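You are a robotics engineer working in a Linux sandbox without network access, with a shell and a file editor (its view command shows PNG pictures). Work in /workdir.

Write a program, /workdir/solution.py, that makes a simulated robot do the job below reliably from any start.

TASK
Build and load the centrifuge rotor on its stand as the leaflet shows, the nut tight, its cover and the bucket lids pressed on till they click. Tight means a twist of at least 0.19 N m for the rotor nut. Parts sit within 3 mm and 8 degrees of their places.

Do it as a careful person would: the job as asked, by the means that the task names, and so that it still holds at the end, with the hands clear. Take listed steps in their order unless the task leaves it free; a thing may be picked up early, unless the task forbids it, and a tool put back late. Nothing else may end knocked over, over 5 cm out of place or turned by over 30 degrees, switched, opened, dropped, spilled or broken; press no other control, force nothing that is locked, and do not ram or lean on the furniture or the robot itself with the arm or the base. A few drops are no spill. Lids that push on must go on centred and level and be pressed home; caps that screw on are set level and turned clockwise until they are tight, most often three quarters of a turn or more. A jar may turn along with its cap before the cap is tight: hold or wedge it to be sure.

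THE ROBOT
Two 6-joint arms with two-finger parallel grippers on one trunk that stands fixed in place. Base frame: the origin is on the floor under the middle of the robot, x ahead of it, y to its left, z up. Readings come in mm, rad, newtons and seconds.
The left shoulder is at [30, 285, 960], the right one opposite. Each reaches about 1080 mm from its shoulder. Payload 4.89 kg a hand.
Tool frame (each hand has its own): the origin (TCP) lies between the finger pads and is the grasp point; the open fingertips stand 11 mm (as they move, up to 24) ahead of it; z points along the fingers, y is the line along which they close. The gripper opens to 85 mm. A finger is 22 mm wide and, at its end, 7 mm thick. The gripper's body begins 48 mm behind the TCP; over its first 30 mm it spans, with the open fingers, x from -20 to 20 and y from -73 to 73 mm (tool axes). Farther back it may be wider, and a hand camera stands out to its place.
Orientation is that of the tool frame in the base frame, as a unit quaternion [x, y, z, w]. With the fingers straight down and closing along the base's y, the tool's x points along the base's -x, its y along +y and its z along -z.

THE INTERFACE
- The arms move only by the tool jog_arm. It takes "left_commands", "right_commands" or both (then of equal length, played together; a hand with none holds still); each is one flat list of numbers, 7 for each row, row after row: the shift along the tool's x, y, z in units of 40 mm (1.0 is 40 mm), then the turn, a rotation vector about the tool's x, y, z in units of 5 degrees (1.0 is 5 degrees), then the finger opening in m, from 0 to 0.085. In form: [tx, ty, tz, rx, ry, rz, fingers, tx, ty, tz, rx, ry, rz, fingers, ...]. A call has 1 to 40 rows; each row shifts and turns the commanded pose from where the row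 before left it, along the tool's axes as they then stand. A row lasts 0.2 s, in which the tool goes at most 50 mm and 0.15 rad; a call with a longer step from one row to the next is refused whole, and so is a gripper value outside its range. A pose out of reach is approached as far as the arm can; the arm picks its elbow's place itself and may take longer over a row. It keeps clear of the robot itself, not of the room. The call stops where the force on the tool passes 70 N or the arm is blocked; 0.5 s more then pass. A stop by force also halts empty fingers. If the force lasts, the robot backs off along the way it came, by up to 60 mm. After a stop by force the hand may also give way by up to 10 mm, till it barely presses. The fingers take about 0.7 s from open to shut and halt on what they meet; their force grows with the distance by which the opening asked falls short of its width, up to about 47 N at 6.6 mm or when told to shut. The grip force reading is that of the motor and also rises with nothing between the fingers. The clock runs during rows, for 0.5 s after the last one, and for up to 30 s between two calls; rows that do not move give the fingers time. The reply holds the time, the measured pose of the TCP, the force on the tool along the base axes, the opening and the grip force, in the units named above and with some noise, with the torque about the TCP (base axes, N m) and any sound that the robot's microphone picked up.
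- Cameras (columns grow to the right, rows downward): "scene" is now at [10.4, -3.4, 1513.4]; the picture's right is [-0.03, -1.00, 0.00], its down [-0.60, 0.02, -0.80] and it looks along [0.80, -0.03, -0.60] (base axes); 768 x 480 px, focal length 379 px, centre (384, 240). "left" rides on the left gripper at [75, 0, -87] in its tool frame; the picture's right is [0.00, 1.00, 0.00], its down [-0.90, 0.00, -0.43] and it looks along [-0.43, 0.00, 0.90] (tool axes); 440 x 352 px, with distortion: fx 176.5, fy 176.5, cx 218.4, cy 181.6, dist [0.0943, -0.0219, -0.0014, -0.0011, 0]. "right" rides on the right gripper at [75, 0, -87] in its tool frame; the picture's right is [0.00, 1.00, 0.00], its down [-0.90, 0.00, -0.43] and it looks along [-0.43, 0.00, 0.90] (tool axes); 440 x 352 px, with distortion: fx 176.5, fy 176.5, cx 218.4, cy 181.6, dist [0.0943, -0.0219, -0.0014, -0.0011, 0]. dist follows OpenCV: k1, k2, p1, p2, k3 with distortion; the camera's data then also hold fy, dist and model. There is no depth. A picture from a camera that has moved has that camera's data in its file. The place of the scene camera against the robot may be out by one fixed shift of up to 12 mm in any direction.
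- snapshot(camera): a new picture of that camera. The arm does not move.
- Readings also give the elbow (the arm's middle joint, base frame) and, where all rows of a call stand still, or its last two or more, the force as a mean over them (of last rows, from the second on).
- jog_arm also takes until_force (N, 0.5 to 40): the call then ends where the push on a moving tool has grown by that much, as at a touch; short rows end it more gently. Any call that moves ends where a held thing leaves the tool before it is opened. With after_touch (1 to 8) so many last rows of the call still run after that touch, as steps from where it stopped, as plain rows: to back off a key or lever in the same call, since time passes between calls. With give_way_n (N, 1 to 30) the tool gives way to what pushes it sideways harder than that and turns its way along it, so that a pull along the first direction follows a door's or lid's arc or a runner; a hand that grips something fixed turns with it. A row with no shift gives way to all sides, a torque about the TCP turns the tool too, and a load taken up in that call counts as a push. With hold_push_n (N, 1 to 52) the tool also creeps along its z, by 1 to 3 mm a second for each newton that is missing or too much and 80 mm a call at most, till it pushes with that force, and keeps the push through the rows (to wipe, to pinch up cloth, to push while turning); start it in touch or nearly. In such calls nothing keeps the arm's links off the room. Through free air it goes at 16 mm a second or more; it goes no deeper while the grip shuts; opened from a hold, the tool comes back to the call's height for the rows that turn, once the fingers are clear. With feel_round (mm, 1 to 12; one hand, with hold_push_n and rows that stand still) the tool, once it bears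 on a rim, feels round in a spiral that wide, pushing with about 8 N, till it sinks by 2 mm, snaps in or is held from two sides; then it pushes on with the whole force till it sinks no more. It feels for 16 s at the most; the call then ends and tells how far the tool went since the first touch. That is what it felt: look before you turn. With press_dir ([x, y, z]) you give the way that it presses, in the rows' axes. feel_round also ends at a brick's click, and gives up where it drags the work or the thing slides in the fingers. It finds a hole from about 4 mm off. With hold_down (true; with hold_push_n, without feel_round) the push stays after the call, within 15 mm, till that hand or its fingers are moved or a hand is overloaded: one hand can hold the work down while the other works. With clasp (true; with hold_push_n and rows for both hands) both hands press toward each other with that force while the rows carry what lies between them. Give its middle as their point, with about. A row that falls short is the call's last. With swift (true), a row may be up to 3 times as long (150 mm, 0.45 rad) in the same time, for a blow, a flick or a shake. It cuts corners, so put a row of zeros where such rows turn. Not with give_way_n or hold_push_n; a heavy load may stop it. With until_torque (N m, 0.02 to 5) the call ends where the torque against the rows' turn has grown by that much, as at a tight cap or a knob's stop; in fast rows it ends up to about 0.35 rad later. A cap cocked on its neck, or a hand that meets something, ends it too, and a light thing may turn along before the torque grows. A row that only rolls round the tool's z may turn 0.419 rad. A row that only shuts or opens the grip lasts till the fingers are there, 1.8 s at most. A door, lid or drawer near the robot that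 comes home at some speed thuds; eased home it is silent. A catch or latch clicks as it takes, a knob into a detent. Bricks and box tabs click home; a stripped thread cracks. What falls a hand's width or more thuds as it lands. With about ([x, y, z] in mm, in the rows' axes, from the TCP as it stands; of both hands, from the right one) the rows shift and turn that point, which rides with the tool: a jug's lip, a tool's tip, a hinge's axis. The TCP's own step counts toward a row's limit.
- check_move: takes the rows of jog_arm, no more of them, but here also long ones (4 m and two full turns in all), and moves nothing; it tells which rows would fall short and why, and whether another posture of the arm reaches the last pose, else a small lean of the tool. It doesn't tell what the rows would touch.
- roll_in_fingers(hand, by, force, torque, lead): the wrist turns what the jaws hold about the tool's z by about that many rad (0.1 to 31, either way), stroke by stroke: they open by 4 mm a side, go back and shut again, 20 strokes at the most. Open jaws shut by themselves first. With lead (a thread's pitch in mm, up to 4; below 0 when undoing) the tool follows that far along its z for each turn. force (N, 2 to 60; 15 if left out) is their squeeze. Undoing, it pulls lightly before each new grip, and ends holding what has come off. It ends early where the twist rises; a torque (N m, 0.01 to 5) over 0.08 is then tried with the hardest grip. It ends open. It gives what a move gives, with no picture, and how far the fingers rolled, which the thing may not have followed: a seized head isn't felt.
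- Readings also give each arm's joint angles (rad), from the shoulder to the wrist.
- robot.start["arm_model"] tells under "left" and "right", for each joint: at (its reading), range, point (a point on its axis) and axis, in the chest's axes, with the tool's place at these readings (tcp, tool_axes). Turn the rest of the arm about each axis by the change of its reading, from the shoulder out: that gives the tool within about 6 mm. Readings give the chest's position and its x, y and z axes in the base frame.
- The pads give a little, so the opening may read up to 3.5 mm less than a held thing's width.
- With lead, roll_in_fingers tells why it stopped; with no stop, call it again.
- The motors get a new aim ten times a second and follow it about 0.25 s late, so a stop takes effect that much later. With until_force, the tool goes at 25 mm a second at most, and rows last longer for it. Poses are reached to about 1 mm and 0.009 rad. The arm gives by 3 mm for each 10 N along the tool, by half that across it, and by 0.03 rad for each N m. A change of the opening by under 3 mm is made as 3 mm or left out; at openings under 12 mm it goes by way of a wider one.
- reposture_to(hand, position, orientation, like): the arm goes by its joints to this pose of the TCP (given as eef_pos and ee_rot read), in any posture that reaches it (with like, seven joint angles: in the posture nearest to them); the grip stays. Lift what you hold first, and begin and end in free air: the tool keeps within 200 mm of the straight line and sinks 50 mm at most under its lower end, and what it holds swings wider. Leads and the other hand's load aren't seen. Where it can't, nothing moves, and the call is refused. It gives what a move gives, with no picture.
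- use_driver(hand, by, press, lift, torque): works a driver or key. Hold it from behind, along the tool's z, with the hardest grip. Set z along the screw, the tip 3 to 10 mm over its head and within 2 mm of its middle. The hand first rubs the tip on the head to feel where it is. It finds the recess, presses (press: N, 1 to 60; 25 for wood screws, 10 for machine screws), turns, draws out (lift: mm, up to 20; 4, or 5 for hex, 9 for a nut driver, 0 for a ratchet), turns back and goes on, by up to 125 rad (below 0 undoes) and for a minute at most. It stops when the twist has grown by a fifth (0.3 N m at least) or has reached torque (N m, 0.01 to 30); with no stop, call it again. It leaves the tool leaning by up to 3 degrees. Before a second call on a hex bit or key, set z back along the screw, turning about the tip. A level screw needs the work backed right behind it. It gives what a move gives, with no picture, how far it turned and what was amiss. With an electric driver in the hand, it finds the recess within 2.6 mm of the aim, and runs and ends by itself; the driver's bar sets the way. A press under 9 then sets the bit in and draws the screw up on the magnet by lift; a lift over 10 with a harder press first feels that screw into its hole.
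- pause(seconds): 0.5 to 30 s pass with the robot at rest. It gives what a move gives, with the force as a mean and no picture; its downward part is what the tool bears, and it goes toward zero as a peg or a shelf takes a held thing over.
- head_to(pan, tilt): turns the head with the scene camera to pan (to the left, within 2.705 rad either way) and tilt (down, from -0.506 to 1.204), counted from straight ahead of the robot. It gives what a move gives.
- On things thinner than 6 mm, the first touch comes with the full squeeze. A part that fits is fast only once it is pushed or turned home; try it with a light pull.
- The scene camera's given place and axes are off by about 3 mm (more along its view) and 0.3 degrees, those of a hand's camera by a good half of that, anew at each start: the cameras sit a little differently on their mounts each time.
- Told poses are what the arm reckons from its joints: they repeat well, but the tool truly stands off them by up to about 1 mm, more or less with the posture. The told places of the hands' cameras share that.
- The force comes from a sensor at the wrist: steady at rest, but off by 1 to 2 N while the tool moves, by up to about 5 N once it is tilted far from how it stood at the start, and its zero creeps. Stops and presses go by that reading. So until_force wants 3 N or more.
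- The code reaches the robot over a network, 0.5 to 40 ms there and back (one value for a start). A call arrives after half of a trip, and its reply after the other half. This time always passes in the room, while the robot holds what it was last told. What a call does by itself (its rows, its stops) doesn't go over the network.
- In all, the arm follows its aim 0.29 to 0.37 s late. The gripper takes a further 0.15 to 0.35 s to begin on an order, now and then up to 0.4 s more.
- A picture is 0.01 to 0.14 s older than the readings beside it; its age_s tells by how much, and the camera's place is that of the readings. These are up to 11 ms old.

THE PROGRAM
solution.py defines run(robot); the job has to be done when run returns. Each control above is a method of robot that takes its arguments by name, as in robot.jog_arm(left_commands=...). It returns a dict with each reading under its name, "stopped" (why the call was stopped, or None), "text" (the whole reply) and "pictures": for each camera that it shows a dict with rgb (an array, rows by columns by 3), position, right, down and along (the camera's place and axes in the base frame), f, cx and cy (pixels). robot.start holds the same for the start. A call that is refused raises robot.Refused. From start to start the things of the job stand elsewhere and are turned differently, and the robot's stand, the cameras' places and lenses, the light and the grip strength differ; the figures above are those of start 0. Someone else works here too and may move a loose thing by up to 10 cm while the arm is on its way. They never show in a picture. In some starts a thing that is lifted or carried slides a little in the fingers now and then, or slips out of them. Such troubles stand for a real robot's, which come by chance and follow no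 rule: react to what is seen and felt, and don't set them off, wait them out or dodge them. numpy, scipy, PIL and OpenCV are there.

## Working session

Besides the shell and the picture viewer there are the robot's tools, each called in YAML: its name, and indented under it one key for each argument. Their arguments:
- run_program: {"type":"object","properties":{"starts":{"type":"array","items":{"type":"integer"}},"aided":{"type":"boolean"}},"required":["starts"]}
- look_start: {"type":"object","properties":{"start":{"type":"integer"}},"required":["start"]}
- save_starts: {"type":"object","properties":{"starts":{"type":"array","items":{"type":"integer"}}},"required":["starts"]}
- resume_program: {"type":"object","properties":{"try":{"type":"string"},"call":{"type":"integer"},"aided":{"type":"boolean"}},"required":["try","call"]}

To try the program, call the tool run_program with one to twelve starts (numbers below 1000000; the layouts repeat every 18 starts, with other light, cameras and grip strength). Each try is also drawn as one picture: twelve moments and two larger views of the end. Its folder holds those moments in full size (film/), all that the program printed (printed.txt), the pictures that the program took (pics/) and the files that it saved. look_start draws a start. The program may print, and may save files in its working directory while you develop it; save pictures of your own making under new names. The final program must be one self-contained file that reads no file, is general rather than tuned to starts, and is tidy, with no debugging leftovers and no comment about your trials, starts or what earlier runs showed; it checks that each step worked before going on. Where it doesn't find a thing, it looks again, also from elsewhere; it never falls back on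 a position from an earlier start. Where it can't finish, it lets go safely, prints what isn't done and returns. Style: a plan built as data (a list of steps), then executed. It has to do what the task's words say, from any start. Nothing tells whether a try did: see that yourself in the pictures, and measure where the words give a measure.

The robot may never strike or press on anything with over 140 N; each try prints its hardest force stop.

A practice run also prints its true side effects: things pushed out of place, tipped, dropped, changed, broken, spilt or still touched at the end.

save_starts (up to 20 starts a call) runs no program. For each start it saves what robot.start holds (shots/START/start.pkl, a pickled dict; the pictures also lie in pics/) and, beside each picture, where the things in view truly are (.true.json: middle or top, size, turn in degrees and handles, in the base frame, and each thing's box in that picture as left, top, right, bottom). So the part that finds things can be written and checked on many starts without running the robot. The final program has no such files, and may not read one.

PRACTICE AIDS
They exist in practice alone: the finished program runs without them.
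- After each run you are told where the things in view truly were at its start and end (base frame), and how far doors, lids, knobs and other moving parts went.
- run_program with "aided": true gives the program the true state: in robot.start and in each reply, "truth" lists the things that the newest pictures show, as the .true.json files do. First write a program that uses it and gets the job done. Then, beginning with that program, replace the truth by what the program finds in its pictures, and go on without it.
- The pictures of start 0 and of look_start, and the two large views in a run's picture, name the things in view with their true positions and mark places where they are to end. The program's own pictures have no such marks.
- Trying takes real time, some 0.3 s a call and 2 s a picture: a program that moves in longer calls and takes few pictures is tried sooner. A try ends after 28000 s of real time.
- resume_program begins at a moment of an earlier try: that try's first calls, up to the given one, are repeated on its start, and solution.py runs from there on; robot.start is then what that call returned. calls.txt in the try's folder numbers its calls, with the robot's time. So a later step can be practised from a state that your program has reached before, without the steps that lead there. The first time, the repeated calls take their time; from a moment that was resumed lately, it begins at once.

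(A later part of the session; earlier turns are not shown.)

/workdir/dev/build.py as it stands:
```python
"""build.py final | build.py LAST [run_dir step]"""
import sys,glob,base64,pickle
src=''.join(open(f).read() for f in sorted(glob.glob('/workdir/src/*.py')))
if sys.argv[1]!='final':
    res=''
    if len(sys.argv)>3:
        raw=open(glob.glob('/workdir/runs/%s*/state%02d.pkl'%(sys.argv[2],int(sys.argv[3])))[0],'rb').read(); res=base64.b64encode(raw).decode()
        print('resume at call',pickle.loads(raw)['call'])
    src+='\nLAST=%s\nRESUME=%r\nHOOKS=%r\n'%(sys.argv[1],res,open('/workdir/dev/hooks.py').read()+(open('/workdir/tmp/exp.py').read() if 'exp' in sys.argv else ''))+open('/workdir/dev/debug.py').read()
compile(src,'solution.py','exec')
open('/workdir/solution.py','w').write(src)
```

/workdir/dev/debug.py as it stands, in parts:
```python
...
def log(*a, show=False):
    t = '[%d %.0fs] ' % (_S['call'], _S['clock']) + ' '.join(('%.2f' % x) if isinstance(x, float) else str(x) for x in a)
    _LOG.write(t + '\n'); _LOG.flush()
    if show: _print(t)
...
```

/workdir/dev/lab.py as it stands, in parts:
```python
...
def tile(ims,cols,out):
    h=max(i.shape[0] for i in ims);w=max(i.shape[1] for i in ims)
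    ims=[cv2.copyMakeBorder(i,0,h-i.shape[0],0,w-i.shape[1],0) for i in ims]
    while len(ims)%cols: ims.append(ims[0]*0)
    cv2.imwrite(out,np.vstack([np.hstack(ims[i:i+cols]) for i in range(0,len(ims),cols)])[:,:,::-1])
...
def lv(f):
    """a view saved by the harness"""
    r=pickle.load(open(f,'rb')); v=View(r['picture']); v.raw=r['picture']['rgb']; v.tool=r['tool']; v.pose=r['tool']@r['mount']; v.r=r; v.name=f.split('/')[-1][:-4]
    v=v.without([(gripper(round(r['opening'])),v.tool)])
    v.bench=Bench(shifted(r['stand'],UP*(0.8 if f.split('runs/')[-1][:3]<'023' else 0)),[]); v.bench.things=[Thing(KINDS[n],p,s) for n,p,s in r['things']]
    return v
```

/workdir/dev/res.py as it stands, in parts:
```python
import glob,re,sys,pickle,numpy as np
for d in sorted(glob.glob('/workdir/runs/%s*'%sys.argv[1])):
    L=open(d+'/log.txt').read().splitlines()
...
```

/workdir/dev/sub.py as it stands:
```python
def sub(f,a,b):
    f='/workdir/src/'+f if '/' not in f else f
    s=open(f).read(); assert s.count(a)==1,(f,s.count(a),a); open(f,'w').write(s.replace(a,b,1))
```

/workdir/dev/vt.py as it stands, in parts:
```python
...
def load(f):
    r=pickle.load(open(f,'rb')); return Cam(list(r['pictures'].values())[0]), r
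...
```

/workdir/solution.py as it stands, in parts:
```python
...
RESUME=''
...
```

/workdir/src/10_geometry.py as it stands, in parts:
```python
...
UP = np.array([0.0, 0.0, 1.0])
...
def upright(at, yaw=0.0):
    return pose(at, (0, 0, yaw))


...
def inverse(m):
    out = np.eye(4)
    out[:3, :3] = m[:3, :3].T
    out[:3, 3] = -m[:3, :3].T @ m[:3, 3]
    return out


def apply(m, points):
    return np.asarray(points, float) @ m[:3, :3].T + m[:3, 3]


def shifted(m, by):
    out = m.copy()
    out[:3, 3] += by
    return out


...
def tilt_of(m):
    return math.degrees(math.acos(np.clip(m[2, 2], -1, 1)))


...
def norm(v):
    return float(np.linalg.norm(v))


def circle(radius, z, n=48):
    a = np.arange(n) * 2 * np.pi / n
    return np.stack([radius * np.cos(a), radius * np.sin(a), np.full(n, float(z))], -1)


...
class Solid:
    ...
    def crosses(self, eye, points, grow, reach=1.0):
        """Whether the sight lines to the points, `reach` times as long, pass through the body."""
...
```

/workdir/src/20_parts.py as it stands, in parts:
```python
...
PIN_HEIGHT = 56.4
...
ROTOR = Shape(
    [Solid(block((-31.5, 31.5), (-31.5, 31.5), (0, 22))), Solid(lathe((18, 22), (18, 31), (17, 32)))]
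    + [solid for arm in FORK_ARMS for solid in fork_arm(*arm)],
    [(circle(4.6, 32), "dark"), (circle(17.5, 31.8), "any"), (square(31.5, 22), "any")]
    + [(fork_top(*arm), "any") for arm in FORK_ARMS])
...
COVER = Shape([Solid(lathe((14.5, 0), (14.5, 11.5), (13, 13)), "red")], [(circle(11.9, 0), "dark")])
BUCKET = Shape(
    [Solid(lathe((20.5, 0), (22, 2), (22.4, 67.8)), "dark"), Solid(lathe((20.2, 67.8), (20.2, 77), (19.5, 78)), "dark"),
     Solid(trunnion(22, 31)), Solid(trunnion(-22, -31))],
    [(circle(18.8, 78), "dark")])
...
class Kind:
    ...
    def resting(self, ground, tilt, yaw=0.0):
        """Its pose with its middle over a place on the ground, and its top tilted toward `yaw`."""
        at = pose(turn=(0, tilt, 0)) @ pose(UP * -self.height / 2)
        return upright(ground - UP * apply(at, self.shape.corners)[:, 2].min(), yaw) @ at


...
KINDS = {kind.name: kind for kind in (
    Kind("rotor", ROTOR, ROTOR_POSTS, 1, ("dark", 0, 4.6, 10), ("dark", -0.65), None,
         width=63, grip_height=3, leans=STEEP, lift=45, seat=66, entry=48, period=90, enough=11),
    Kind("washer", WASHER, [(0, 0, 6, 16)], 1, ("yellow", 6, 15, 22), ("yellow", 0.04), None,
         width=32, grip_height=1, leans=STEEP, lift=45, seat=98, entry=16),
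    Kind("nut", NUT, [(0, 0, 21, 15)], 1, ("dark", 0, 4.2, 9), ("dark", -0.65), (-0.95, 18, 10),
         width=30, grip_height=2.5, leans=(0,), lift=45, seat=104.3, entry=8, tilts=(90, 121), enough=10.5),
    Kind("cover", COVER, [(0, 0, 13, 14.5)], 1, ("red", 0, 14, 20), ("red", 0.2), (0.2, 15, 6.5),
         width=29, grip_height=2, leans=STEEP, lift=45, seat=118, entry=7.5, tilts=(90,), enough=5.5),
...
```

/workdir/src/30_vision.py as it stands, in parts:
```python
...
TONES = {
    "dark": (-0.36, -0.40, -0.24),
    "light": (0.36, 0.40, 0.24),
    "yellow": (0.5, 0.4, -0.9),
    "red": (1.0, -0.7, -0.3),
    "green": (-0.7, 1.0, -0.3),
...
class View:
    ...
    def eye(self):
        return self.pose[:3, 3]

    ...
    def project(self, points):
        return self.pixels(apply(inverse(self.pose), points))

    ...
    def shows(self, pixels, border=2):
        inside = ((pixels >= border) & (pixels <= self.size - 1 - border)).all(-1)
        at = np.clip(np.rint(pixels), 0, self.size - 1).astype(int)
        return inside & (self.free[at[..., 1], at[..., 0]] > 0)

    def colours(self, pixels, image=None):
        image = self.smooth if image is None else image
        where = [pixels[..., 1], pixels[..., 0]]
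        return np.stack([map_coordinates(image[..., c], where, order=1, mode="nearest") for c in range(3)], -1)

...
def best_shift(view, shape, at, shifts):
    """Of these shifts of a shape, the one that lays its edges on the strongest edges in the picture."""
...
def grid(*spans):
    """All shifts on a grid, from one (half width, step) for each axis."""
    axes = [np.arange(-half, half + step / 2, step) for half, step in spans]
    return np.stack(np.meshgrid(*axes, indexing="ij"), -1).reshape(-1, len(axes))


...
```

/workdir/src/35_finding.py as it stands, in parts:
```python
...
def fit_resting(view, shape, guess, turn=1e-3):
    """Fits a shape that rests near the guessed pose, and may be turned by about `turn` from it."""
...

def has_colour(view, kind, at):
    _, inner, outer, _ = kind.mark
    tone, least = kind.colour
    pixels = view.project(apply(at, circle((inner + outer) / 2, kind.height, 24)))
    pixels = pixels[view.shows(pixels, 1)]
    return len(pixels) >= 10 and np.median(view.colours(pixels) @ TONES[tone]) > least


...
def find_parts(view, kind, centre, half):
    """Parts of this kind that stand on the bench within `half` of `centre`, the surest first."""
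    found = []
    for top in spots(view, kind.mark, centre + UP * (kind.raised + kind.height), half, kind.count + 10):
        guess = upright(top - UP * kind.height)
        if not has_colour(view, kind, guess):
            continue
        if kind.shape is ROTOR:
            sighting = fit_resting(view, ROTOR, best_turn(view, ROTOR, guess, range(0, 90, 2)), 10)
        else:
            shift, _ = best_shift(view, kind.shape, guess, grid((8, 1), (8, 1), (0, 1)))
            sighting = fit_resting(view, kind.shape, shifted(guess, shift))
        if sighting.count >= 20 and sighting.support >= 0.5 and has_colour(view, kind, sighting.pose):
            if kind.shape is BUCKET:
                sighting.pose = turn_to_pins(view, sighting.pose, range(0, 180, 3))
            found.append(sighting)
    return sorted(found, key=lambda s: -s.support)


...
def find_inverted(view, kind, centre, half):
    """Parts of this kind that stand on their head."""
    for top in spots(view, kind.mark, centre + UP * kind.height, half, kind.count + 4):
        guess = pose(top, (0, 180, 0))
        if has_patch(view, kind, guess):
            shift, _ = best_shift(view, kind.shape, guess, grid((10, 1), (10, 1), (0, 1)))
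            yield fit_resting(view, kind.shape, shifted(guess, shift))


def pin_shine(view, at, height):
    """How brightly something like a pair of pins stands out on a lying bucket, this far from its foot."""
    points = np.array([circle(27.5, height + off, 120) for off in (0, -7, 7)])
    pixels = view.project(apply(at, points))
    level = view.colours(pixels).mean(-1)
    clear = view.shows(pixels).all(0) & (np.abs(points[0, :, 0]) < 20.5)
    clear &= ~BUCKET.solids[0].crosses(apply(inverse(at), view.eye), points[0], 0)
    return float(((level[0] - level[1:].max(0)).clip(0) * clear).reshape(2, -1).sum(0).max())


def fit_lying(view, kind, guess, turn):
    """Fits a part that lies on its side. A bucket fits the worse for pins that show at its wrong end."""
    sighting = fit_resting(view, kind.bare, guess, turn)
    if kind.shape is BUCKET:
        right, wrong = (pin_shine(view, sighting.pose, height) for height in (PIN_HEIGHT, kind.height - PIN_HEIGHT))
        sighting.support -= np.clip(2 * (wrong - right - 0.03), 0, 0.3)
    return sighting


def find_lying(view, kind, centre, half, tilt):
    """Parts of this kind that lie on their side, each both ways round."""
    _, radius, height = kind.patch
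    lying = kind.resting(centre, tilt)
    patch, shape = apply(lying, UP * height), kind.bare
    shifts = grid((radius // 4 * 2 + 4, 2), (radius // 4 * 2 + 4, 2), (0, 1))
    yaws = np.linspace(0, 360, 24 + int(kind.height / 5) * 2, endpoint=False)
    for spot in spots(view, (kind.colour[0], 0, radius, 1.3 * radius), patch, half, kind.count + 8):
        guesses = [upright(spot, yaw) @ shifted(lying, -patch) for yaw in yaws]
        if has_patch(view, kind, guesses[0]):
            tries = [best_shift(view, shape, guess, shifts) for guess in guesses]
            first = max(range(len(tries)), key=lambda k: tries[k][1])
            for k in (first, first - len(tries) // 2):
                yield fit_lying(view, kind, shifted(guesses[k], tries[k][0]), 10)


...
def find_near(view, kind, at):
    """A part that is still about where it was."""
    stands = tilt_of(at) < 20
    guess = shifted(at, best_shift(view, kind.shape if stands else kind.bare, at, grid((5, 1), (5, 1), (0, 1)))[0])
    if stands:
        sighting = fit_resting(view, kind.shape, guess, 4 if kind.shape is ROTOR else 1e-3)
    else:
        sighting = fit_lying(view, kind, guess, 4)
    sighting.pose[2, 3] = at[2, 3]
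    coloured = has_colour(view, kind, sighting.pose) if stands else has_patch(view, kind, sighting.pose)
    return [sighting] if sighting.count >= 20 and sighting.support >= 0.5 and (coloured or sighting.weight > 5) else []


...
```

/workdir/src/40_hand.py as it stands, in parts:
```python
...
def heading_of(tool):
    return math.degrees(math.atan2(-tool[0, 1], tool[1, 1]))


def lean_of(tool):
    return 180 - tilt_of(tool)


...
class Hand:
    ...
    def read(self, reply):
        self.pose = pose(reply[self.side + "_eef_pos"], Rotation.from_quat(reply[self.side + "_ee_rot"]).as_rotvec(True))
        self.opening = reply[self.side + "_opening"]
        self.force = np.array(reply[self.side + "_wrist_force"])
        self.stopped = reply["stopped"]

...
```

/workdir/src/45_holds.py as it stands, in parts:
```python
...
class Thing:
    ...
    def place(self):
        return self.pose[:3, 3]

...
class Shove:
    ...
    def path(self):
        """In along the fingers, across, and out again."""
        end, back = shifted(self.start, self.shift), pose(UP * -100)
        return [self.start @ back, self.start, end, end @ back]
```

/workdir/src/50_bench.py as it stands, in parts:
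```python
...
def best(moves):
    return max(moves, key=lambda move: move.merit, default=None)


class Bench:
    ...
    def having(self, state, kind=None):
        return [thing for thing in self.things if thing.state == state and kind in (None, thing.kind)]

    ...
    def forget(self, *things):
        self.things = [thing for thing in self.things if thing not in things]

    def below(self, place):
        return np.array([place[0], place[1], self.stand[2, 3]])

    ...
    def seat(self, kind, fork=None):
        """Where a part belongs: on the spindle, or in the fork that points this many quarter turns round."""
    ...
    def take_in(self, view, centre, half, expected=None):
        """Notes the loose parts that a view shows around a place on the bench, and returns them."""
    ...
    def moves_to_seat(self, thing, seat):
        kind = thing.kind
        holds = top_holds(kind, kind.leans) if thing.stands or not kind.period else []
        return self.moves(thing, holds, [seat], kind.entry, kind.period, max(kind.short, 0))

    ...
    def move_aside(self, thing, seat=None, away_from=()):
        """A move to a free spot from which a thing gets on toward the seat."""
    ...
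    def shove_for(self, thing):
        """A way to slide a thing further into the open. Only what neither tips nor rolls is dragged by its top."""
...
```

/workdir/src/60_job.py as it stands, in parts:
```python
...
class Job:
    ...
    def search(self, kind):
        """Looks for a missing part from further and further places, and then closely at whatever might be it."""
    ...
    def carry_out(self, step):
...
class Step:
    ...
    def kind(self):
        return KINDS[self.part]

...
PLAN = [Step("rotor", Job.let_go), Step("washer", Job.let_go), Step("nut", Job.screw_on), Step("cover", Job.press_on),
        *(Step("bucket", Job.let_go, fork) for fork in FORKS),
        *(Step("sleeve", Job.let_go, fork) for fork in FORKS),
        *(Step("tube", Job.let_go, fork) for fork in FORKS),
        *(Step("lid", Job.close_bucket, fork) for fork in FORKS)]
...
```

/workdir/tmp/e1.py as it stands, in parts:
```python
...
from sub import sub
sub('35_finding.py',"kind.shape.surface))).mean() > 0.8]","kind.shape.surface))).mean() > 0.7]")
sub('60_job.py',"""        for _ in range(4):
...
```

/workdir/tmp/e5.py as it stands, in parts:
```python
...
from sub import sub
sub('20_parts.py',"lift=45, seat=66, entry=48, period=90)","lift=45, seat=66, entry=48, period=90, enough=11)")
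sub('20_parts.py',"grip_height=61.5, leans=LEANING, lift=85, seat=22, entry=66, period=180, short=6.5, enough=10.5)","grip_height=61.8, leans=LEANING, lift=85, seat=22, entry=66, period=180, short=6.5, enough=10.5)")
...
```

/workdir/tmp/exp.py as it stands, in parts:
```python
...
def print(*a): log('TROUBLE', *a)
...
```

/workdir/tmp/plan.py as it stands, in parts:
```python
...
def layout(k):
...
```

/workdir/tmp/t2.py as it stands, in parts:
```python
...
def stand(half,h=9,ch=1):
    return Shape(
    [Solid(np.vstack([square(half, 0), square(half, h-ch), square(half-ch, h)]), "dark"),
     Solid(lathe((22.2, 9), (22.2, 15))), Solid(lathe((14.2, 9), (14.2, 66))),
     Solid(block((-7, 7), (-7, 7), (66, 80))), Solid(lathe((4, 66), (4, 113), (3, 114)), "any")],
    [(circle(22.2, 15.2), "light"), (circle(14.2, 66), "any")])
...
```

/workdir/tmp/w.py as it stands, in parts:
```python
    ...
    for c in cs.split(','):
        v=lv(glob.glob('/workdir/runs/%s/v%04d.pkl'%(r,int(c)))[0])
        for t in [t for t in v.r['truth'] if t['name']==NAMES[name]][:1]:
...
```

View /workdir/tmp/a.png

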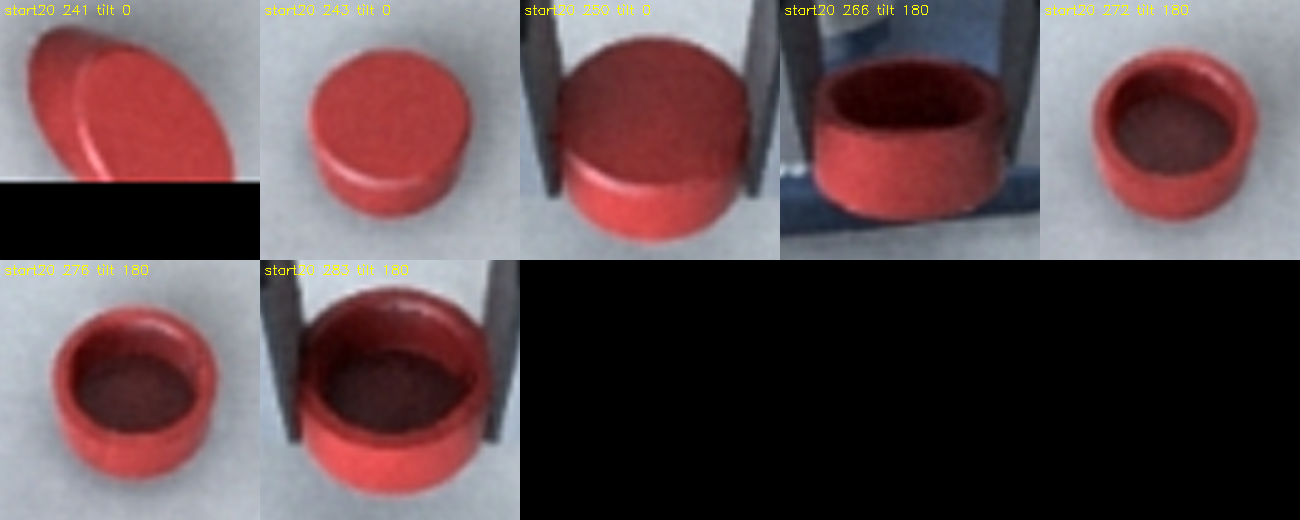

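```bash
cd /workdir && cat > tmp/cov.py <<'E'
import sys; sys.path.insert(0,'/workdir/dev')
from lab import *
from multiprocessing import Pool
K=KINDS['cover']
def one(f):
    try: r=pickle.load(open(f,'rb'))
    except Exception: return
    if not r.get('truth') or r.get('load'): return
    t=[t for t in r['truth'] if t['name']=='nut cover']
    if not t or not 850<t[0]['centre'][2]<1010: return
    t=t[0]
    if 20<t['tilt']<160: return
    v=lv(f); at=upright(np.array(t['centre'],float)-UP*6.5)
    if not v.shows(v.project(apply(at,K.shape.corners))).all(): return
    at=shifted(at,best_shift(v,K.shape,at,grid((5,1),(5,1),(0,1)))[0]); s=fit_resting(v,K.shape,at); at=s.pose
    if s.support<0.6: return
    red=lambda P:(v.colours(v.project(apply(at,P)))@TONES['red'])
    lum=lambda P:(v.colours(v.project(apply(at,P)))[...,0])
    return f[14:],t['tilt']>90,norm(v.eye-at[:3,3]),np.median(red(circle(7,13,24))),np.percentile(red(circle(5,6.5,12)),70),np.median(lum(circle(7,13,24)))/np.median(lum(circle(13,13,24))),np.median(red(circle(7,13,24)))/np.median(red(circle(13,13,24)))
fs=sorted(glob.glob('/workdir/runs/0[23]*/v*.pkl'))
fs=[f for f in fs if int(f[-8:-4])<130 and f.split('/')[-2][:3]>='026' or '030' in f]
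R=[r for r in Pool(8).map(one,fs,20) if r]
for inv in (False,True):
    A=np.array([r[2:] for r in R if r[1]==inv]); print(inv,len(A)); print(np.percentile(A,[0,1,5,50,95,99,100],axis=0))
for r in R:
    if r[1]: print(r[0],np.array(r[2:]))
E
nproc; python3 tmp/cov.py 2>&1 | tail -50
```

```text
2
False 303
[[150.83   0.35   0.35   0.98   1.01]
 [158.06   0.38   0.38   0.99   1.09]
 [162.57   0.46   0.46   1.     1.14]
 [299.83   0.58   0.58   1.06   1.33]
 [410.18   0.64   0.64   1.11   1.71]
 [436.14   0.67   0.67   1.14   1.83]
 [449.72   0.68   0.68   1.18   1.89]]
True 6
[[165.65   0.2    0.18   0.48   0.5 ]
 [165.67   0.2    0.18   0.48   0.5 ]
 [165.71   0.2    0.19   0.48   0.5 ]
 [166.08   0.21   0.2    0.49   0.51]
 [261.04   0.23   0.21   0.53   0.59]
 [286.31   0.24   0.21   0.53   0.59]
 [292.63   0.24   0.21   0.53   0.59]]
030_start20/v0272.pkl [166.03   0.2    0.18   0.51   0.51]
030_start20/v0274.pkl [292.63   0.21   0.21   0.53   0.59]
030_start20/v0276.pkl [165.88   0.21   0.2    0.49   0.51]
030_start20/v0340.pkl [166.13   0.21   0.2    0.48   0.5 ]
030_start20/v0465.pkl [166.29   0.22   0.2    0.48   0.52]
030_start20/v0526.pkl [165.65   0.24   0.21   0.5    0.59]
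```

```bash
cd /workdir && cp -r src old/src5 && cat dev/sub.py && cat tmp/plan.py tmp/pushmap.py tmp/onstand.py | head -90
```

```text
def sub(f,a,b):
    f='/workdir/src/'+f if '/' not in f else f
    s=open(f).read(); assert s.count(a)==1,(f,s.count(a),a); open(f,'w').write(s.replace(a,b,1))
import sys,time,json; sys.path.insert(0,'dev')
from lab import *
class Rb: pass
def layout(k):
    r=pickle.load(open('shots/%d/start.pkl'%k,'rb')); rb=Rb(); rb.start=r
    hands=[Hand(rb,'left',[]),Hand(rb,'right',[])]
    B=Bench(upright((820,50,900)),hands); seen=set()
    for cam in ('scene','left','right'):
        for t in json.load(open('shots/%d/pics/000_%s.true.json'%(k,cam)))['things']:
            n=[a for a,b in NAMES.items() if b==t['name']]
            if not n or tuple(t['centre']) in seen: continue
            seen.add(tuple(t['centre']))
            B.things.append(Thing(KINDS[n[0]],upright([*t['centre'][:2],t['foot_top_z'][0]],t['yaw']),'loose'))
    return B
def desc(g): return g and '%s%s l%d h%d>%s l%d h%d(%d)'%(g.thing.kind.name[0],g.hand.side[0].upper(),lean_of(g.taking)+.5,heading_of(g.taking),'' if g.goal[2,3]>921 and tilt_of(g.goal)<1 else 'ASIDE%s t%d'%(g.goal[:2,3].round(),tilt_of(g.goal)),lean_of(g.setting)+.5,heading_of(g.setting),g.merit)
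if __name__=='__main__':
  for k in map(int,sys.argv[1:]):
    B=layout(k); out=[];t0=time.time()
    for st in PLAN:
        kind=st.kind; seat=B.seat(kind,st.fork)
        if not B.having('loose',kind): out.append(st.part[0]+'?'); B.things.append(Thing(kind,seat,'fitted')); continue
        g=B.next_move(kind,seat); out.append(desc(g)); t=g.thing
        t.pose=seat;t.state='fitted'
    print(k,' '.join(map(str,out)),round(time.time()-t0))
import sys,time; sys.path.insert(0,'dev'); sys.path.insert(0,'tmp')
from plan import *
name=sys.argv[1]; kind=KINDS[name]; B=layout(8)
for st in PLAN:
    if st.kind is kind and st.fork in (None,3): break
    t=(B.having('loose',st.kind) or [None])[0]
    if t is None: t=Thing(st.kind,np.eye(4),'loose'); B.things.append(t)
    t.pose=B.seat(st.kind,st.fork); t.state='fitted'
B.forget(*B.having('loose',kind)); seat=B.seat(kind,st.fork)
for spec in sys.argv[2:]:
    x,y,z,tilt,yaw=map(float,spec.split(','))
    t=Thing(kind,kind.resting(B.stand[:3,3]+[x,y,z],tilt,yaw),'loose'); B.things.append(t); t0=time.time()
    g=B.next_move(kind,seat); t1=time.time(); p=B.shove_for(t) if not g or B.is_stuck(t) else None
    print(spec,'stuck' if B.is_stuck(t) else '',desc(g),'|',p and (p.hand.side,p.level,'h%d l%d'%(heading_of(p.start),lean_of(p.start)),p.shift[:2].round().tolist()),'%.0fs %.0fs'%(t1-t0,time.time()-t1),flush=True); B.forget(t)
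import sys,time; sys.path.insert(0,'dev')
from lab import *
ev=[]
for d in sorted(glob.glob('runs/027*')):
    L=open(d+'/log.txt').read().splitlines()
    for l in L:
        if 'DROPPED' in l: c0=int(re.match(r'\[(\d+)',l).group(1))
        m=re.search(r'\[(\d+) .*LANDED (\d+) (\w+) (\w+) (\w+) (.*)',l)
        if m: ev.append((d,c0,int(m.group(1)),m.group(3),m.group(5),eval(m.group(6))))
ev=[e for e in ev if e[4]==sys.argv[1]][int(sys.argv[2])::2]
for d,c0,c1,name,near,rel in ev:
    kind=KINDS[name]; out=[]; t0=time.time()
    for f in sorted(glob.glob(d+'/v*.pkl')):
        if c0<int(f[-8:-4])<=c1:
            v=lv(f); B=v.bench; B.upset={kind}
            upon=v.behind(B.built()).without(B.built()[2:])
            S=sorted(B.parts_on_stand(upon,kind),key=lambda s:-s.weight)[:2]
            out.append(' '.join('(%d,%d,%d t%d %.2f %.1f%s)'%(*(kind.middle(s.pose)-B.stand[:3,3]),tilt_of(s.pose),s.support,s.weight,'!'*int(s.sure)) for s in S))
    print(d[14:],c1,name,' '.join('[%d,%d,%d t%d]'%(*r[0],r[1]) for r in rel[:2]),'::',' | '.join(out),'%.0fs'%(time.time()-t0),flush=True)
```

```bash
cd /workdir && cat > tmp/views.py <<'E'
"""views.py run kind from to : the views in which a stray part of this kind is listed, cropped round the stand or the part"""
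import sys; sys.path.insert(0,'/workdir/dev')
from lab import *
run,at,sc=sys.argv[1],np.array(eval(sys.argv[2]),float)+[820,50,900],float(sys.argv[3]); ims=[]
for c in sys.argv[4:]:
    v=lv(glob.glob('/workdir/runs/%s/v%04d.pkl'%(run,int(c)))[0])
    p=v.project(at); M=np.array([[-sc,0,160+sc*p[0]],[0,-sc,160+sc*p[1]]],float)
    im=cv2.warpAffine(v.raw,M,(320,320),flags=cv2.INTER_CUBIC); cv2.putText(im,'%s %s'%(run[4:],c),(4,14),0,0.45,(255,255,0),1); ims.append(im)
tile(ims,4,'/workdir/tmp/a.png')
E
ls runs/030_start24/v*.pkl | sed 's/.*v0*//; s/.pkl//' | awk '$1>115&&$1<200' | tr '\n' ' '; grep -E "SURVEY|choose|TROUBLE" runs/030_start24/log.txt | awk -F'[][ ]' '$2>115&&$2<200' | cut -c1-300
```

```text
120 122 124 126 128 131 134 137 139 141 144 147 150 153 156 159 161 163 165 167 169 171 174 176 178 180 187 189 195 197 [117 419s] TROUBLE bucket for fork 0: it has slipped out of the fingers
[174 673s]  SURVEY [('l', [984.0, -385.0], 0, 0.98, 6.1), ('l', [860.0, -191.0], 0, 0.93, 9.1), ('l', [869.0, -277.0], 0, 0.98, 6.8), ('u', [520.0, 269.0], 90, np.float64(0.54), np.float64(1.5)), ('u', [869.0, 252.0], 90, np.float64(0.54), np.float64(2.0)), ('u', [768.0, 62.0], 90, np.float64(0.54),
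[174 673s]  choose right bucket at [ 869. -277.  939.] tilt 0: h-69 l24 -> [887.  50. 922.] tilt 0 h29 l24 merit 20.3
[176 680s]  choose right bucket at [ 860. -189.  939.] tilt 0: h-69 l24 -> [887.  50. 922.] tilt 0 h29 l24 merit 20.3
[178 686s]  choose right bucket at [ 869. -279.  939.] tilt 0: h-69 l24 -> [887.  50. 922.] tilt 0 h29 l24 merit 20.0
[195 727s]  choose right bucket at [ 860. -190.  939.] tilt 0: h37 l24 -> [822. 116. 922.] tilt 0 h49 l24 merit 22.6
```

```bash
cd /workdir && python3 tmp/views.py 030_start24 "(45,-45,60)" 2.2 120 122 124 126 128 137 139 141 && cp tmp/a.png tmp/b.png && python3 tmp/views.py 030_start23 "(-14,-37,110)" 2.5 244 246 248 250 && cp tmp/a.png tmp/c.png && python3 tmp/views.py 030_start18 "(182,143,14)" 2 840 842 844 846; python3 -c "
import cv2,numpy as np
cv2.imwrite('/workdir/tmp/a.png',np.vstack([cv2.imread('/workdir/tmp/%s.png'%k) for k in 'bca']))"
```

```text
(no output)
```

View /workdir/tmp/a.png

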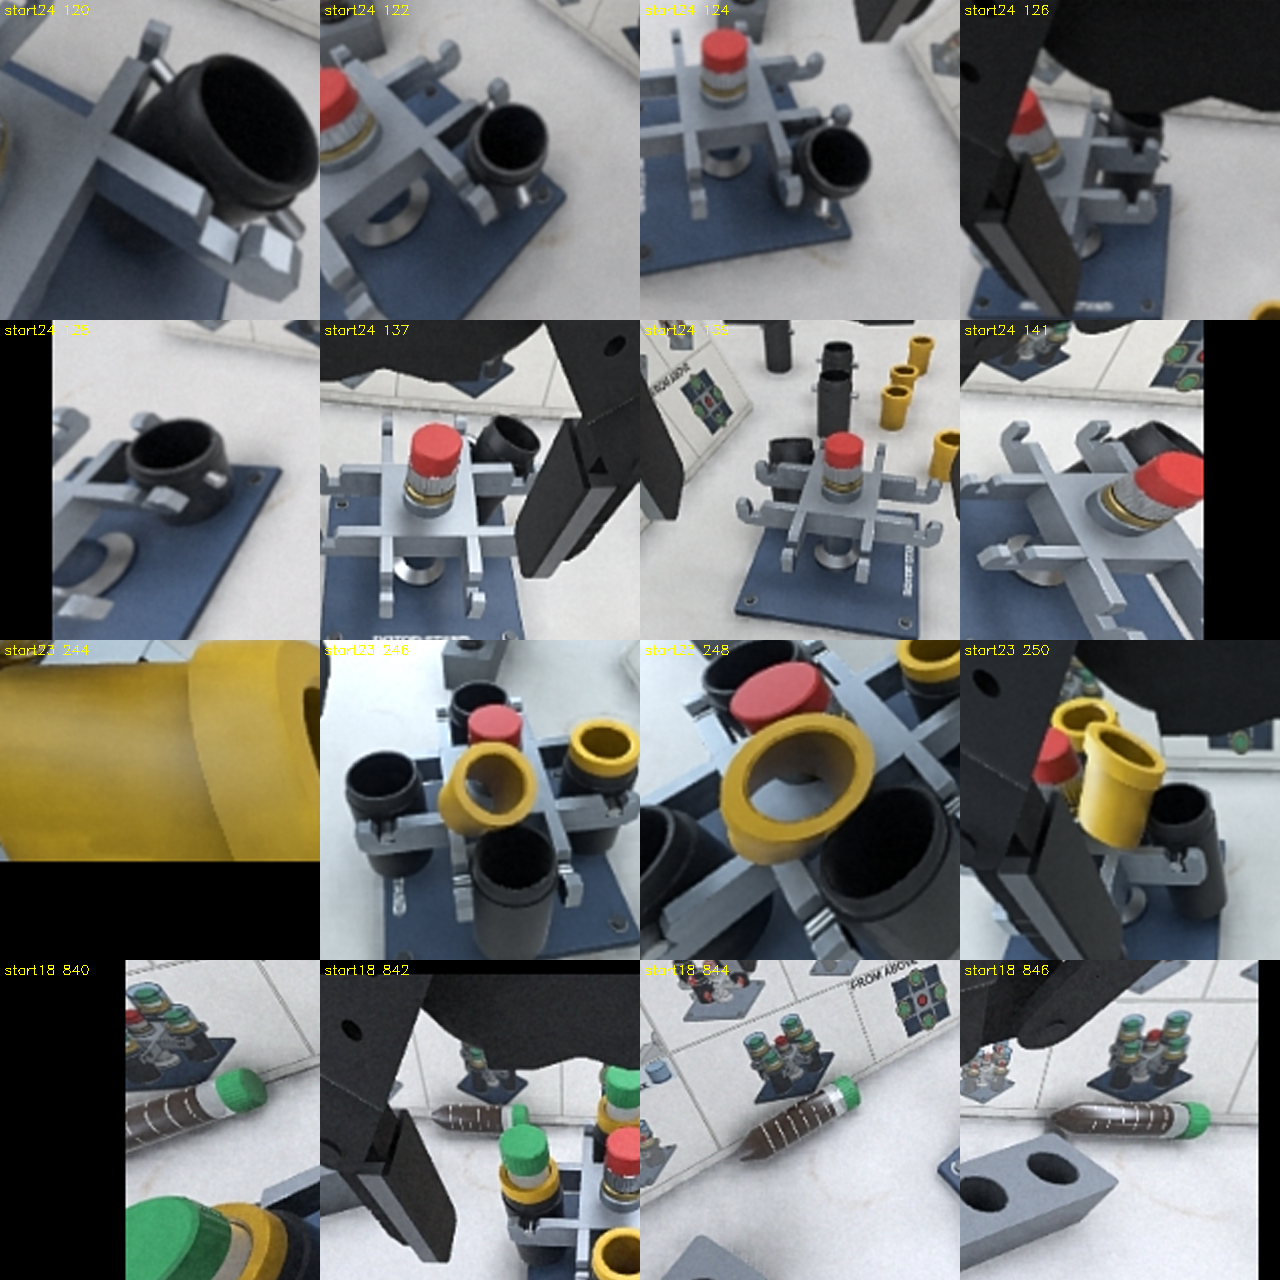

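```bash
cd /workdir && for d in runs/02[3-689]*; do n=$(grep -c "slipped out" $d/log.txt); e=$(grep -cE "\] END" $d/log.txt); s=$(grep -c "STEP" $d/log.txt); echo -n "$(basename $d):$s steps,$n slips,end $e; "; done; echo; cat > dev/slips.py <<'E'
"""slips.py runprefix... : each natural slip, where the hand was, and where the part was next taken from"""
import glob,re,sys
for pre in sys.argv[1:]:
  for d in sorted(glob.glob('/workdir/runs/%s*'%pre)):
    L=open(d+'/log.txt').read().splitlines()
    for i,l in enumerate(L):
        if 'TROUBLE' in l and 'slipped' in l:
            m=re.search(r'\{.*?\} \[([^]]*)\]',L[i-1]); p=[round(float(x)) for x in m.group(1).split()] if m else None
            nxt=next((x for x in L[i:] if 'SURVEY' in x),''); 
            S=re.findall(r"\('l', \[([^]]*)\], (\d+)",nxt)
            print(d[14:],l[:l.index(']')+1],l.split('TROUBLE ')[1].split(':')[0],'hand',p and [p[0]-820,p[1]-50,p[2]-900],'loose',[(round(float(a.split(',')[0])-820),round(float(a.split(',')[1])-50),int(t)) for a,t in S if int(t) or len(S)==1],nxt[-14:])
E
python3 dev/slips.py 023 024 025 026 028 029
```

```text
023_start3:15 steps,5 slips,end 0; 023_start4:20 steps,0 slips,end 1; 024_start10:20 steps,0 slips,end 1; 024_start11:20 steps,0 slips,end 1; 024_start2:20 steps,4 slips,end 1; 024_start3:3 steps,1 slips,end 0; 024_start8:8 steps,1 slips,end 0; 024_start9:20 steps,0 slips,end 1; 025_start3:1 steps,2 slips,end 1; 026_start12:8 steps,0 slips,end 1; 026_start14:2 steps,1 slips,end 0; 026_start2:8 steps,0 slips,end 1; 026_start3:8 steps,0 slips,end 1; 026_start6:8 steps,1 slips,end 1; 026_start8:8 steps,2 slips,end 1; 028_start6:0 steps,0 slips,end 0; 029_start14:20 steps,1 slips,end 1; 029_start15:20 steps,1 slips,end 1; 029_start16:20 steps,0 slips,end 1; 029_start17:20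 steps,0 slips,end 1; 029_start2:20 steps,2 slips,end 1; 029_start3:20 steps,0 slips,end 1; 029_start8:20 steps,1 slips,end 1; 029_start9:20 steps,1 slips,end 1; 
023_start3 [154 511s] bucket hand [131, -460, 154] loose [] {'bucket': -5}
023_start3 [221 711s] bucket hand [142, -248, 171] loose [] {'bucket': -4}
023_start3 [417 1424s] bucket hand [-220, -561, 90] loose [] {'bucket': -4}
023_start3 [620 1969s] tube hand [-116, 420, 140] loose [] 8)] missing {}
023_start3 [684 2142s] tube hand [-131, 299, 112] loose [] 6)] missing {}
024_start2 [117 430s] bucket for fork 0 hand [106, -186, 146] loose [(47, -193, 90)]  missing False
024_start2 [161 560s] bucket for fork 0 hand [50, -137, 198] loose [(77, -314, 90)]  missing False
024_start2 [199 685s] bucket for fork 0 hand [-179, 78, 134] loose []  missing False
024_start2 [230 775s] bucket for fork 1 hand [38, -392, 173] loose [(37, -486, 90)]  missing False
024_start3 [66 158s] nut hand [-24, 1, 156] loose [] 
024_start8 [180 566s] bucket for fork 2 hand [115, -360, 156] loose [(116, -410, 90)]  missing False
025_start3 [66 159s] nut hand [-23, 2, 157] loose [(-112, 14, 180)]  missing False
025_start3 [82 205s] nut hand [-117, 11, 73] loose [(251, -65, 90)]  missing False
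026_start14 [50 125s] washer hand [1, 2, 153] loose [(-3, -85, 0)]  missing False
026_start6 [151 502s] bucket for fork 3 hand [49, -328, 137] loose []  missing False
026_start8 [170 545s] bucket for fork 2 hand [36, -201, 200] loose [(118, -355, 90)]  missing False
026_start8 [219 708s] bucket for fork 2 hand [-144, 172, 111] loose [(-108, 194, 90)]  missing False
029_start14 [122 416s] bucket for fork 0 hand [152, -233, 109] loose []  missing False
029_start15 [51 119s] washer hand [-98, 52, 114] loose [(-145, 98, 0)]  missing False
029_start2 [70 153s] nut hand [-70, 2, 130] loose [(-105, -74, 121)]  missing False
029_start2 [319 916s] tube for fork 0 hand [66, 57, 218] loose []  missing False
029_start8 [128 437s] bucket for fork 0 hand [38, -117, 179] loose [(70, -116, 90)]  missing False
029_start9 [136 461s] bucket for fork 0 hand [62, -103, 170] loose [(123, -142, 90)]  missing False
```

```bash
cd /workdir && cat > tmp/e.py <<'E'
import sys; sys.path.insert(0,'/workdir/dev')
from sub import sub
f='35_finding.py'
sub(f,'''def has_colour(view, kind, at):''','''def pin_shine(view, at, height):
    """How brightly something like a pair of pins stands out on a lying bucket, this far from its foot."""
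    points = np.array([circle(27.5, height + off, 120) for off in (0, -7, 7)])
    pixels = view.project(apply(at, points))
    level = view.colours(pixels).mean(-1)
    clear = view.shows(pixels).all(0) & (np.abs(points[0, :, 0]) < 20.5)
    clear &= ~BUCKET.solids[0].crosses(apply(inverse(at), view.eye), points[0], 0)
    return float(((level[0] - level[1:].max(0)).clip(0) * clear).reshape(2, -1).sum(0).max())


def looks_hollow(view, at):
    """Whether the upper end of a cover is much darker in its middle than on its rim."""
    top = upright((*at[:2, 3], apply(at, COVER.corners)[:, 2].max()))
    middle, rim = (np.median(view.colours(view.project(apply(top, circle(radius, 0))))[:, 0]) for radius in (7, 13))
    return middle < 0.78 * rim


def fit_part(view, kind, guess, turn=1e-3):
    """Fits a loose part. It fits the worse for signs that it is really the other way round."""
    tilt = tilt_of(guess)
    sighting = fit_resting(view, kind.shape if tilt < 20 else kind.bare, guess, turn)
    if kind.shape is BUCKET and tilt > 20:
        right, wrong = (pin_shine(view, sighting.pose, height) for height in (PIN_HEIGHT, kind.height - PIN_HEIGHT))
        sighting.support -= np.clip(2 * (wrong - right - 0.03), 0, 0.3)
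    if kind.shape is COVER and abs(tilt - 90) > 70 and looks_hollow(view, sighting.pose) != (tilt > 90):
        sighting.support -= 0.6
    return sighting


def has_colour(view, kind, at):''')
s=open('/workdir/src/'+f).read()
i=s.rindex('def pin_shine'); j=s.index('def find_lying')
open('/workdir/src/'+f,'w').write(s[:i]+s[j:])
sub(f,"sighting = fit_resting(view, kind.shape, shifted(guess, shift))","sighting = fit_part(view, kind, shifted(guess, shift))")
sub(f,"yield fit_resting(view, kind.shape, shifted(guess, shift))","yield fit_part(view, kind, shifted(guess, shift))")
sub(f,"yield fit_lying(view, kind,","yield fit_part(view, kind,")
sub(f,'''    if stands:
        sighting = fit_resting(view, kind.shape, guess, 4 if kind.shape is ROTOR else 1e-3)
    else:
        sighting = fit_lying(view, kind, guess, 4)
''','''    sighting = fit_part(view, kind, guess, 1e-3 if stands and kind.shape is not ROTOR else 4)
''')
sub('20_parts.py','("red", 0.2), (0.2, 15, 6.5)','("red", 0.2), (0.1, 15, 6.5)')
E
python3 tmp/e.py && cat > tmp/t.py <<'E'
import sys; sys.path.insert(0,'/workdir/dev')
from lab import *
K=KINDS['cover']
for c in (243,258,260,272,274,276,340,465,526):
    v=lv('runs/030_start20/v%04d.pkl'%c); B=v.bench; B.forget(*[t for t in B.things if t.kind is K]); B.upset={K}
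    seen=B.take_in(v,B.below(v.tool[:3,3]),130 if c not in (258,274) else 330)
    print(c,[(t.middle.round().tolist(),round(tilt_of(t.pose)),round(t.support,2),round(t.weight,1),t.state) for t in seen if t.kind is K])
E
python3 tmp/t.py; python3 tmp/pushmap.py nut -49,6,9,0,0
```

```text
243 [([621.0, -84.0, 906.0], 0, 0.92, 4.1, 'loose')]
258 [([721.0, 40.0, 906.0], 180, 0.84, 3.5, 'loose')]
260 [([720.0, 40.0, 906.0], 180, 0.83, 4.6, 'loose')]
272 [([645.0, 49.0, 906.0], 180, 0.83, 4.6, 'loose')]
274 [([645.0, 49.0, 906.0], 180, 0.82, 3.7, 'loose')]
276 [([645.0, 49.0, 906.0], 180, 0.8, 4.3, 'loose')]
340 [([645.0, 49.0, 906.0], 180, 0.82, 4.5, 'loose')]
465 [([645.0, 50.0, 906.0], 180, 0.83, 4.6, 'loose')]
526 [([645.0, 49.0, 906.0], 180, 0.83, 4.6, 'loose')]
-49,6,9,0,0  None | None 3s 22s
```

```bash
cd /workdir && cat > tmp/cover_map.py <<'E'
import sys,time; sys.path.insert(0,'dev'); sys.path.insert(0,'tmp')
from plan import *
name=sys.argv[1]; tilt=float(sys.argv[2]); kind=KINDS[name]; B=layout(8)
for st in PLAN:
    if st.kind is kind and st.fork in (None,3): break
    t=(B.having('loose',st.kind) or [None])[0]
    if t is None: t=Thing(st.kind,np.eye(4),'loose'); B.things.append(t)
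    t.pose=B.seat(st.kind,st.fork); t.state='fitted'
B.forget(*B.having('loose',kind)); seat=B.seat(kind,st.fork)
for x in (66,44,22,0,-22,-44,-66):
    row=[]
    for y in (66,44,22,0,-22,-44,-66):
        if math.hypot(x,y)<38: row.append('.'); continue
        t=Thing(kind,kind.resting(B.stand[:3,3]+[x,y,9],tilt,0),'loose'); B.things.append(t); t0=time.time()
        g=best(B.moves_to_seat(t,seat)) or B.move_aside(t); p=None if g else B.shove_for(t)
        row.append(('G' if g else '%s%s%d/%d'%(p.hand.side[0].upper(),'p' if p.level else 'd',heading_of(p.start),lean_of(p.start)) if p else '--')+'(%.0f)'%(time.time()-t0)); B.forget(t)
    print('%4d'%x,' '.join('%-15s'%r for r in row),flush=True)
E
(OMP_NUM_THREADS=1 python3 tmp/cover_map.py nut 0 > tmp/o1.txt 2>&1 &) ; (OMP_NUM_THREADS=1 python3 tmp/cover_map.py washer 0 > tmp/o2.txt 2>&1 &); python3 dev/build.py 4 030_start20 3
```

```text
resume at call 241
```

```bash
cd /workdir && cp tmp/exp.py tmp/exp_drops.py && cat > tmp/exp_after.py <<'E'
def experiment(job, robot, L, R):
    B = job.bench; step = PLAN[pickle.loads(base64.b64decode(RESUME))['step']]
    hand = min((L, R), key=lambda h: h.parked)
    gone = min(B.having('loose', step.kind), key=lambda t: norm(t.place[:2] - GONE) if GONE is not None else 0)
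    B.forget(gone); B.upset.add(step.kind); job.lost_at = hand.place
    for h in job.hands: h.asked = h.opening
    job.carry_out(step); log('END', show=True)
GONE = None
ATTEMPTS = 5
E
cp tmp/exp_after.py tmp/exp.py; python3 dev/build.py 4 030_start20 3 exp
```

```text
resume at call 241
```

resume_program:
  try: "030_start20"
  call: 254
  aided: true

```text
start 20: the program ran to its end; ended at 1186 s after 54 calls; force stops 0; side effects: none; picture: runs/031_start20/film.png
truly, at the start (base frame, mm): centrifuge rotor middle [691.0, 295.0, 916.0], turned -85.0 degrees; clamp washer middle [755.0, 165.0, 903.0], turned -90.0 degrees; rotor bucket middle [928.0, -133.0, 939.0], turned -121.0 degrees; tube sleeve middle [827.0, -141.0, 923.0], turned -84.0 degrees; crude oil tube middle [862.0, 414.0, 956.0], turned -79.0 degrees; rotor bucket middle [854.0, -237.0, 939.0], turned -89.0 degrees; tube sleeve middle [766.0, -184.0, 923.0], turned -93.0 degrees; crude oil tube middle [872.0, 359.0, 956.0], turned -79.0 degrees; rotor bucket middle [977.0, -269.0, 939.0], turned -98.0 degrees; tube sleeve middle [706.0, -313.0, 923.0], turned -111.0 degrees; crude oil tube middle [883.0, 304.0, 956.0], turned -79.0 degrees; rotor bucket middle [860.0, -342.0, 939.0], turned -122.0 degrees; tube sleeve middle [728.0, -413.0, 923.0], turned -103.0 degrees; crude oil tube middle [893.0, 249.0, 956.0], turned -79.0 degrees; rotor nut middle [594.0, 56.0, 910.0], turned -110.0 degrees; nut cover middle [621.0, -84.0, 906.0], turned -89.0 degrees
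truly, at the end (base frame, mm): centrifuge rotor middle [820.0, 50.0, 982.0], turned -89.0 degrees; clamp washer middle [819.0, 50.0, 1001.0], turned -143.0 degrees; rotor bucket middle [928.0, -133.0, 939.0], turned -121.0 degrees; tube sleeve middle [827.0, -141.0, 923.0], turned -84.0 degrees; crude oil tube middle [862.0, 414.0, 956.0], turned -79.0 degrees; rotor bucket middle [854.0, -237.0, 939.0], turned -89.0 degrees; tube sleeve middle [766.0, -184.0, 923.0], turned -93.0 degrees; crude oil tube middle [872.0, 359.0, 956.0], turned -79.0 degrees; rotor bucket middle [977.0, -269.0, 939.0], turned -98.0 degrees; tube sleeve middle [706.0, -313.0, 923.0], turned -111.0 degrees; crude oil tube middle [883.0, 304.0, 956.0], turned -79.0 degrees; rotor bucket middle [860.0, -342.0, 939.0], turned -122.0 degrees; tube sleeve middle [728.0, -413.0, 923.0], turned -103.0 degrees; crude oil tube middle [893.0, 249.0, 956.0], turned -79.0 degrees; rotor nut middle [820.0, 50.0, 1015.0], turned 140.0 degrees; nut cover middle [820.0, 50.0, 1025.0], turned -37.0 degrees
[295 1186s] END
```

```bash
cd /workdir && grep -E "choose|TROUBLE|RESULT|heard" runs/031_start20/log.txt | cut -c1-170; cat tmp/o1.txt tmp/o2.txt
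```

```text
[243 1062s]  choose left cover at [721.  40. 906.] tilt 180: h0 l42 -> [686. 329. 914.] tilt 90 h-0 l48 merit 17.6
[245 1074s]  choose left cover at [720.  40. 906.] tilt 180: h-0 l42 -> [686. 329. 914.] tilt 90 h-0 l48 merit 17.5
[257 1106s]  choose left cover at [680. 329. 914.] tilt 90: h-0 l44 -> [680. 329. 900.] tilt 0 h-10 l46 merit 28.5
[259 1113s]  choose left cover at [680. 323. 914.] tilt 90: h1 l44 -> [680. 329. 900.] tilt 0 h-10 l46 merit 29.0
[271 1141s]  choose left cover at [680. 329. 906.] tilt 0: h-10 l3 -> [ 821.   49. 1018.] tilt 0 h-30 l3 merit 32.4
[291 1178s]     jog_arm l 10 {'hold_push_n': 30, 'press_dir': [0.05, -0.01, 1.0]} [ 825.3   46.3 1054.7] F [ 3.7 -1.4 29.3] T [ 0.15  0.18 -0.05] o 0.00 | heard: snap
[295 1186s]  RESULT cover None [([820.0, 50.0], [1018.0, 1031.0], -37.0, 0)]
  66 Ld-14/14(5)     Ld90/29(11)     --(13)          --(12)          --(14)          Rd-90/44(3)     Rd14/14(3)     
  44 --(11)          --(13)          --(14)          --(13)          --(13)          --(13)          --(10)         
  22 --(15)          --(14)          .               .               .               --(14)          --(14)         
   0 Ld0/0(10)       --(18)          .               .               .               --(19)          --(18)         
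 -22 G(2)            --(21)          .               .               .               --(23)          G(3)           
 -44 G(2)            Ld-45/46(5)     --(29)          --(28)          --(24)          Ld-119/59(5)    G(2)           
 -66 G(3)            Ld-29/46(6)     G(3)            Ld0/52(5)       G(3)            Rd29/52(6)      G(3)           
  66 Ld90/29(12)     --(14)          --(13)          --(12)          --(14)          --(12)          Rd-90/44(8)    
  44 --(12)          --(13)          --(14)          --(15)          --(13)          --(15)          --(11)         
  22 --(15)          --(16)          .               .               .               --(15)          --(16)         
   0 --(17)          --(19)          .               .               .               --(19)          --(16)         
 -22 G(3)            --(23)          .               .               .               --(22)          G(4)           
 -44 G(3)            Ld-29/52(6)     --(29)          --(28)          --(25)          Rd45/52(7)      G(3)           
 -66 G(3)            G(3)            G(4)            --(26)          G(4)            G(4)            G(4)           
```

```bash
cd /workdir && python3 dev/build.py 20; sed -e 's/^B.forget(\*B.having(.loose.,kind)); seat=B.seat(kind,st.fork)/B.forget(*B.having("loose",kind)); B.forget(*B.having("fitted")); seat=B.seat(kind,st.fork)/' -e 's/g=best(B.moves_to_seat(t,seat)) or B.move_aside(t)/g=B.move_aside(t)/' tmp/cover_map.py > tmp/cover_map2.py; (OMP_NUM_THREADS=1 python3 tmp/cover_map2.py washer 0 > tmp/o1.txt 2>&1; OMP_NUM_THREADS=1 python3 tmp/cover_map2.py nut 90 > tmp/o2.txt 2>&1) > /dev/null 2>&1 &
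```

```text
(no output)
```

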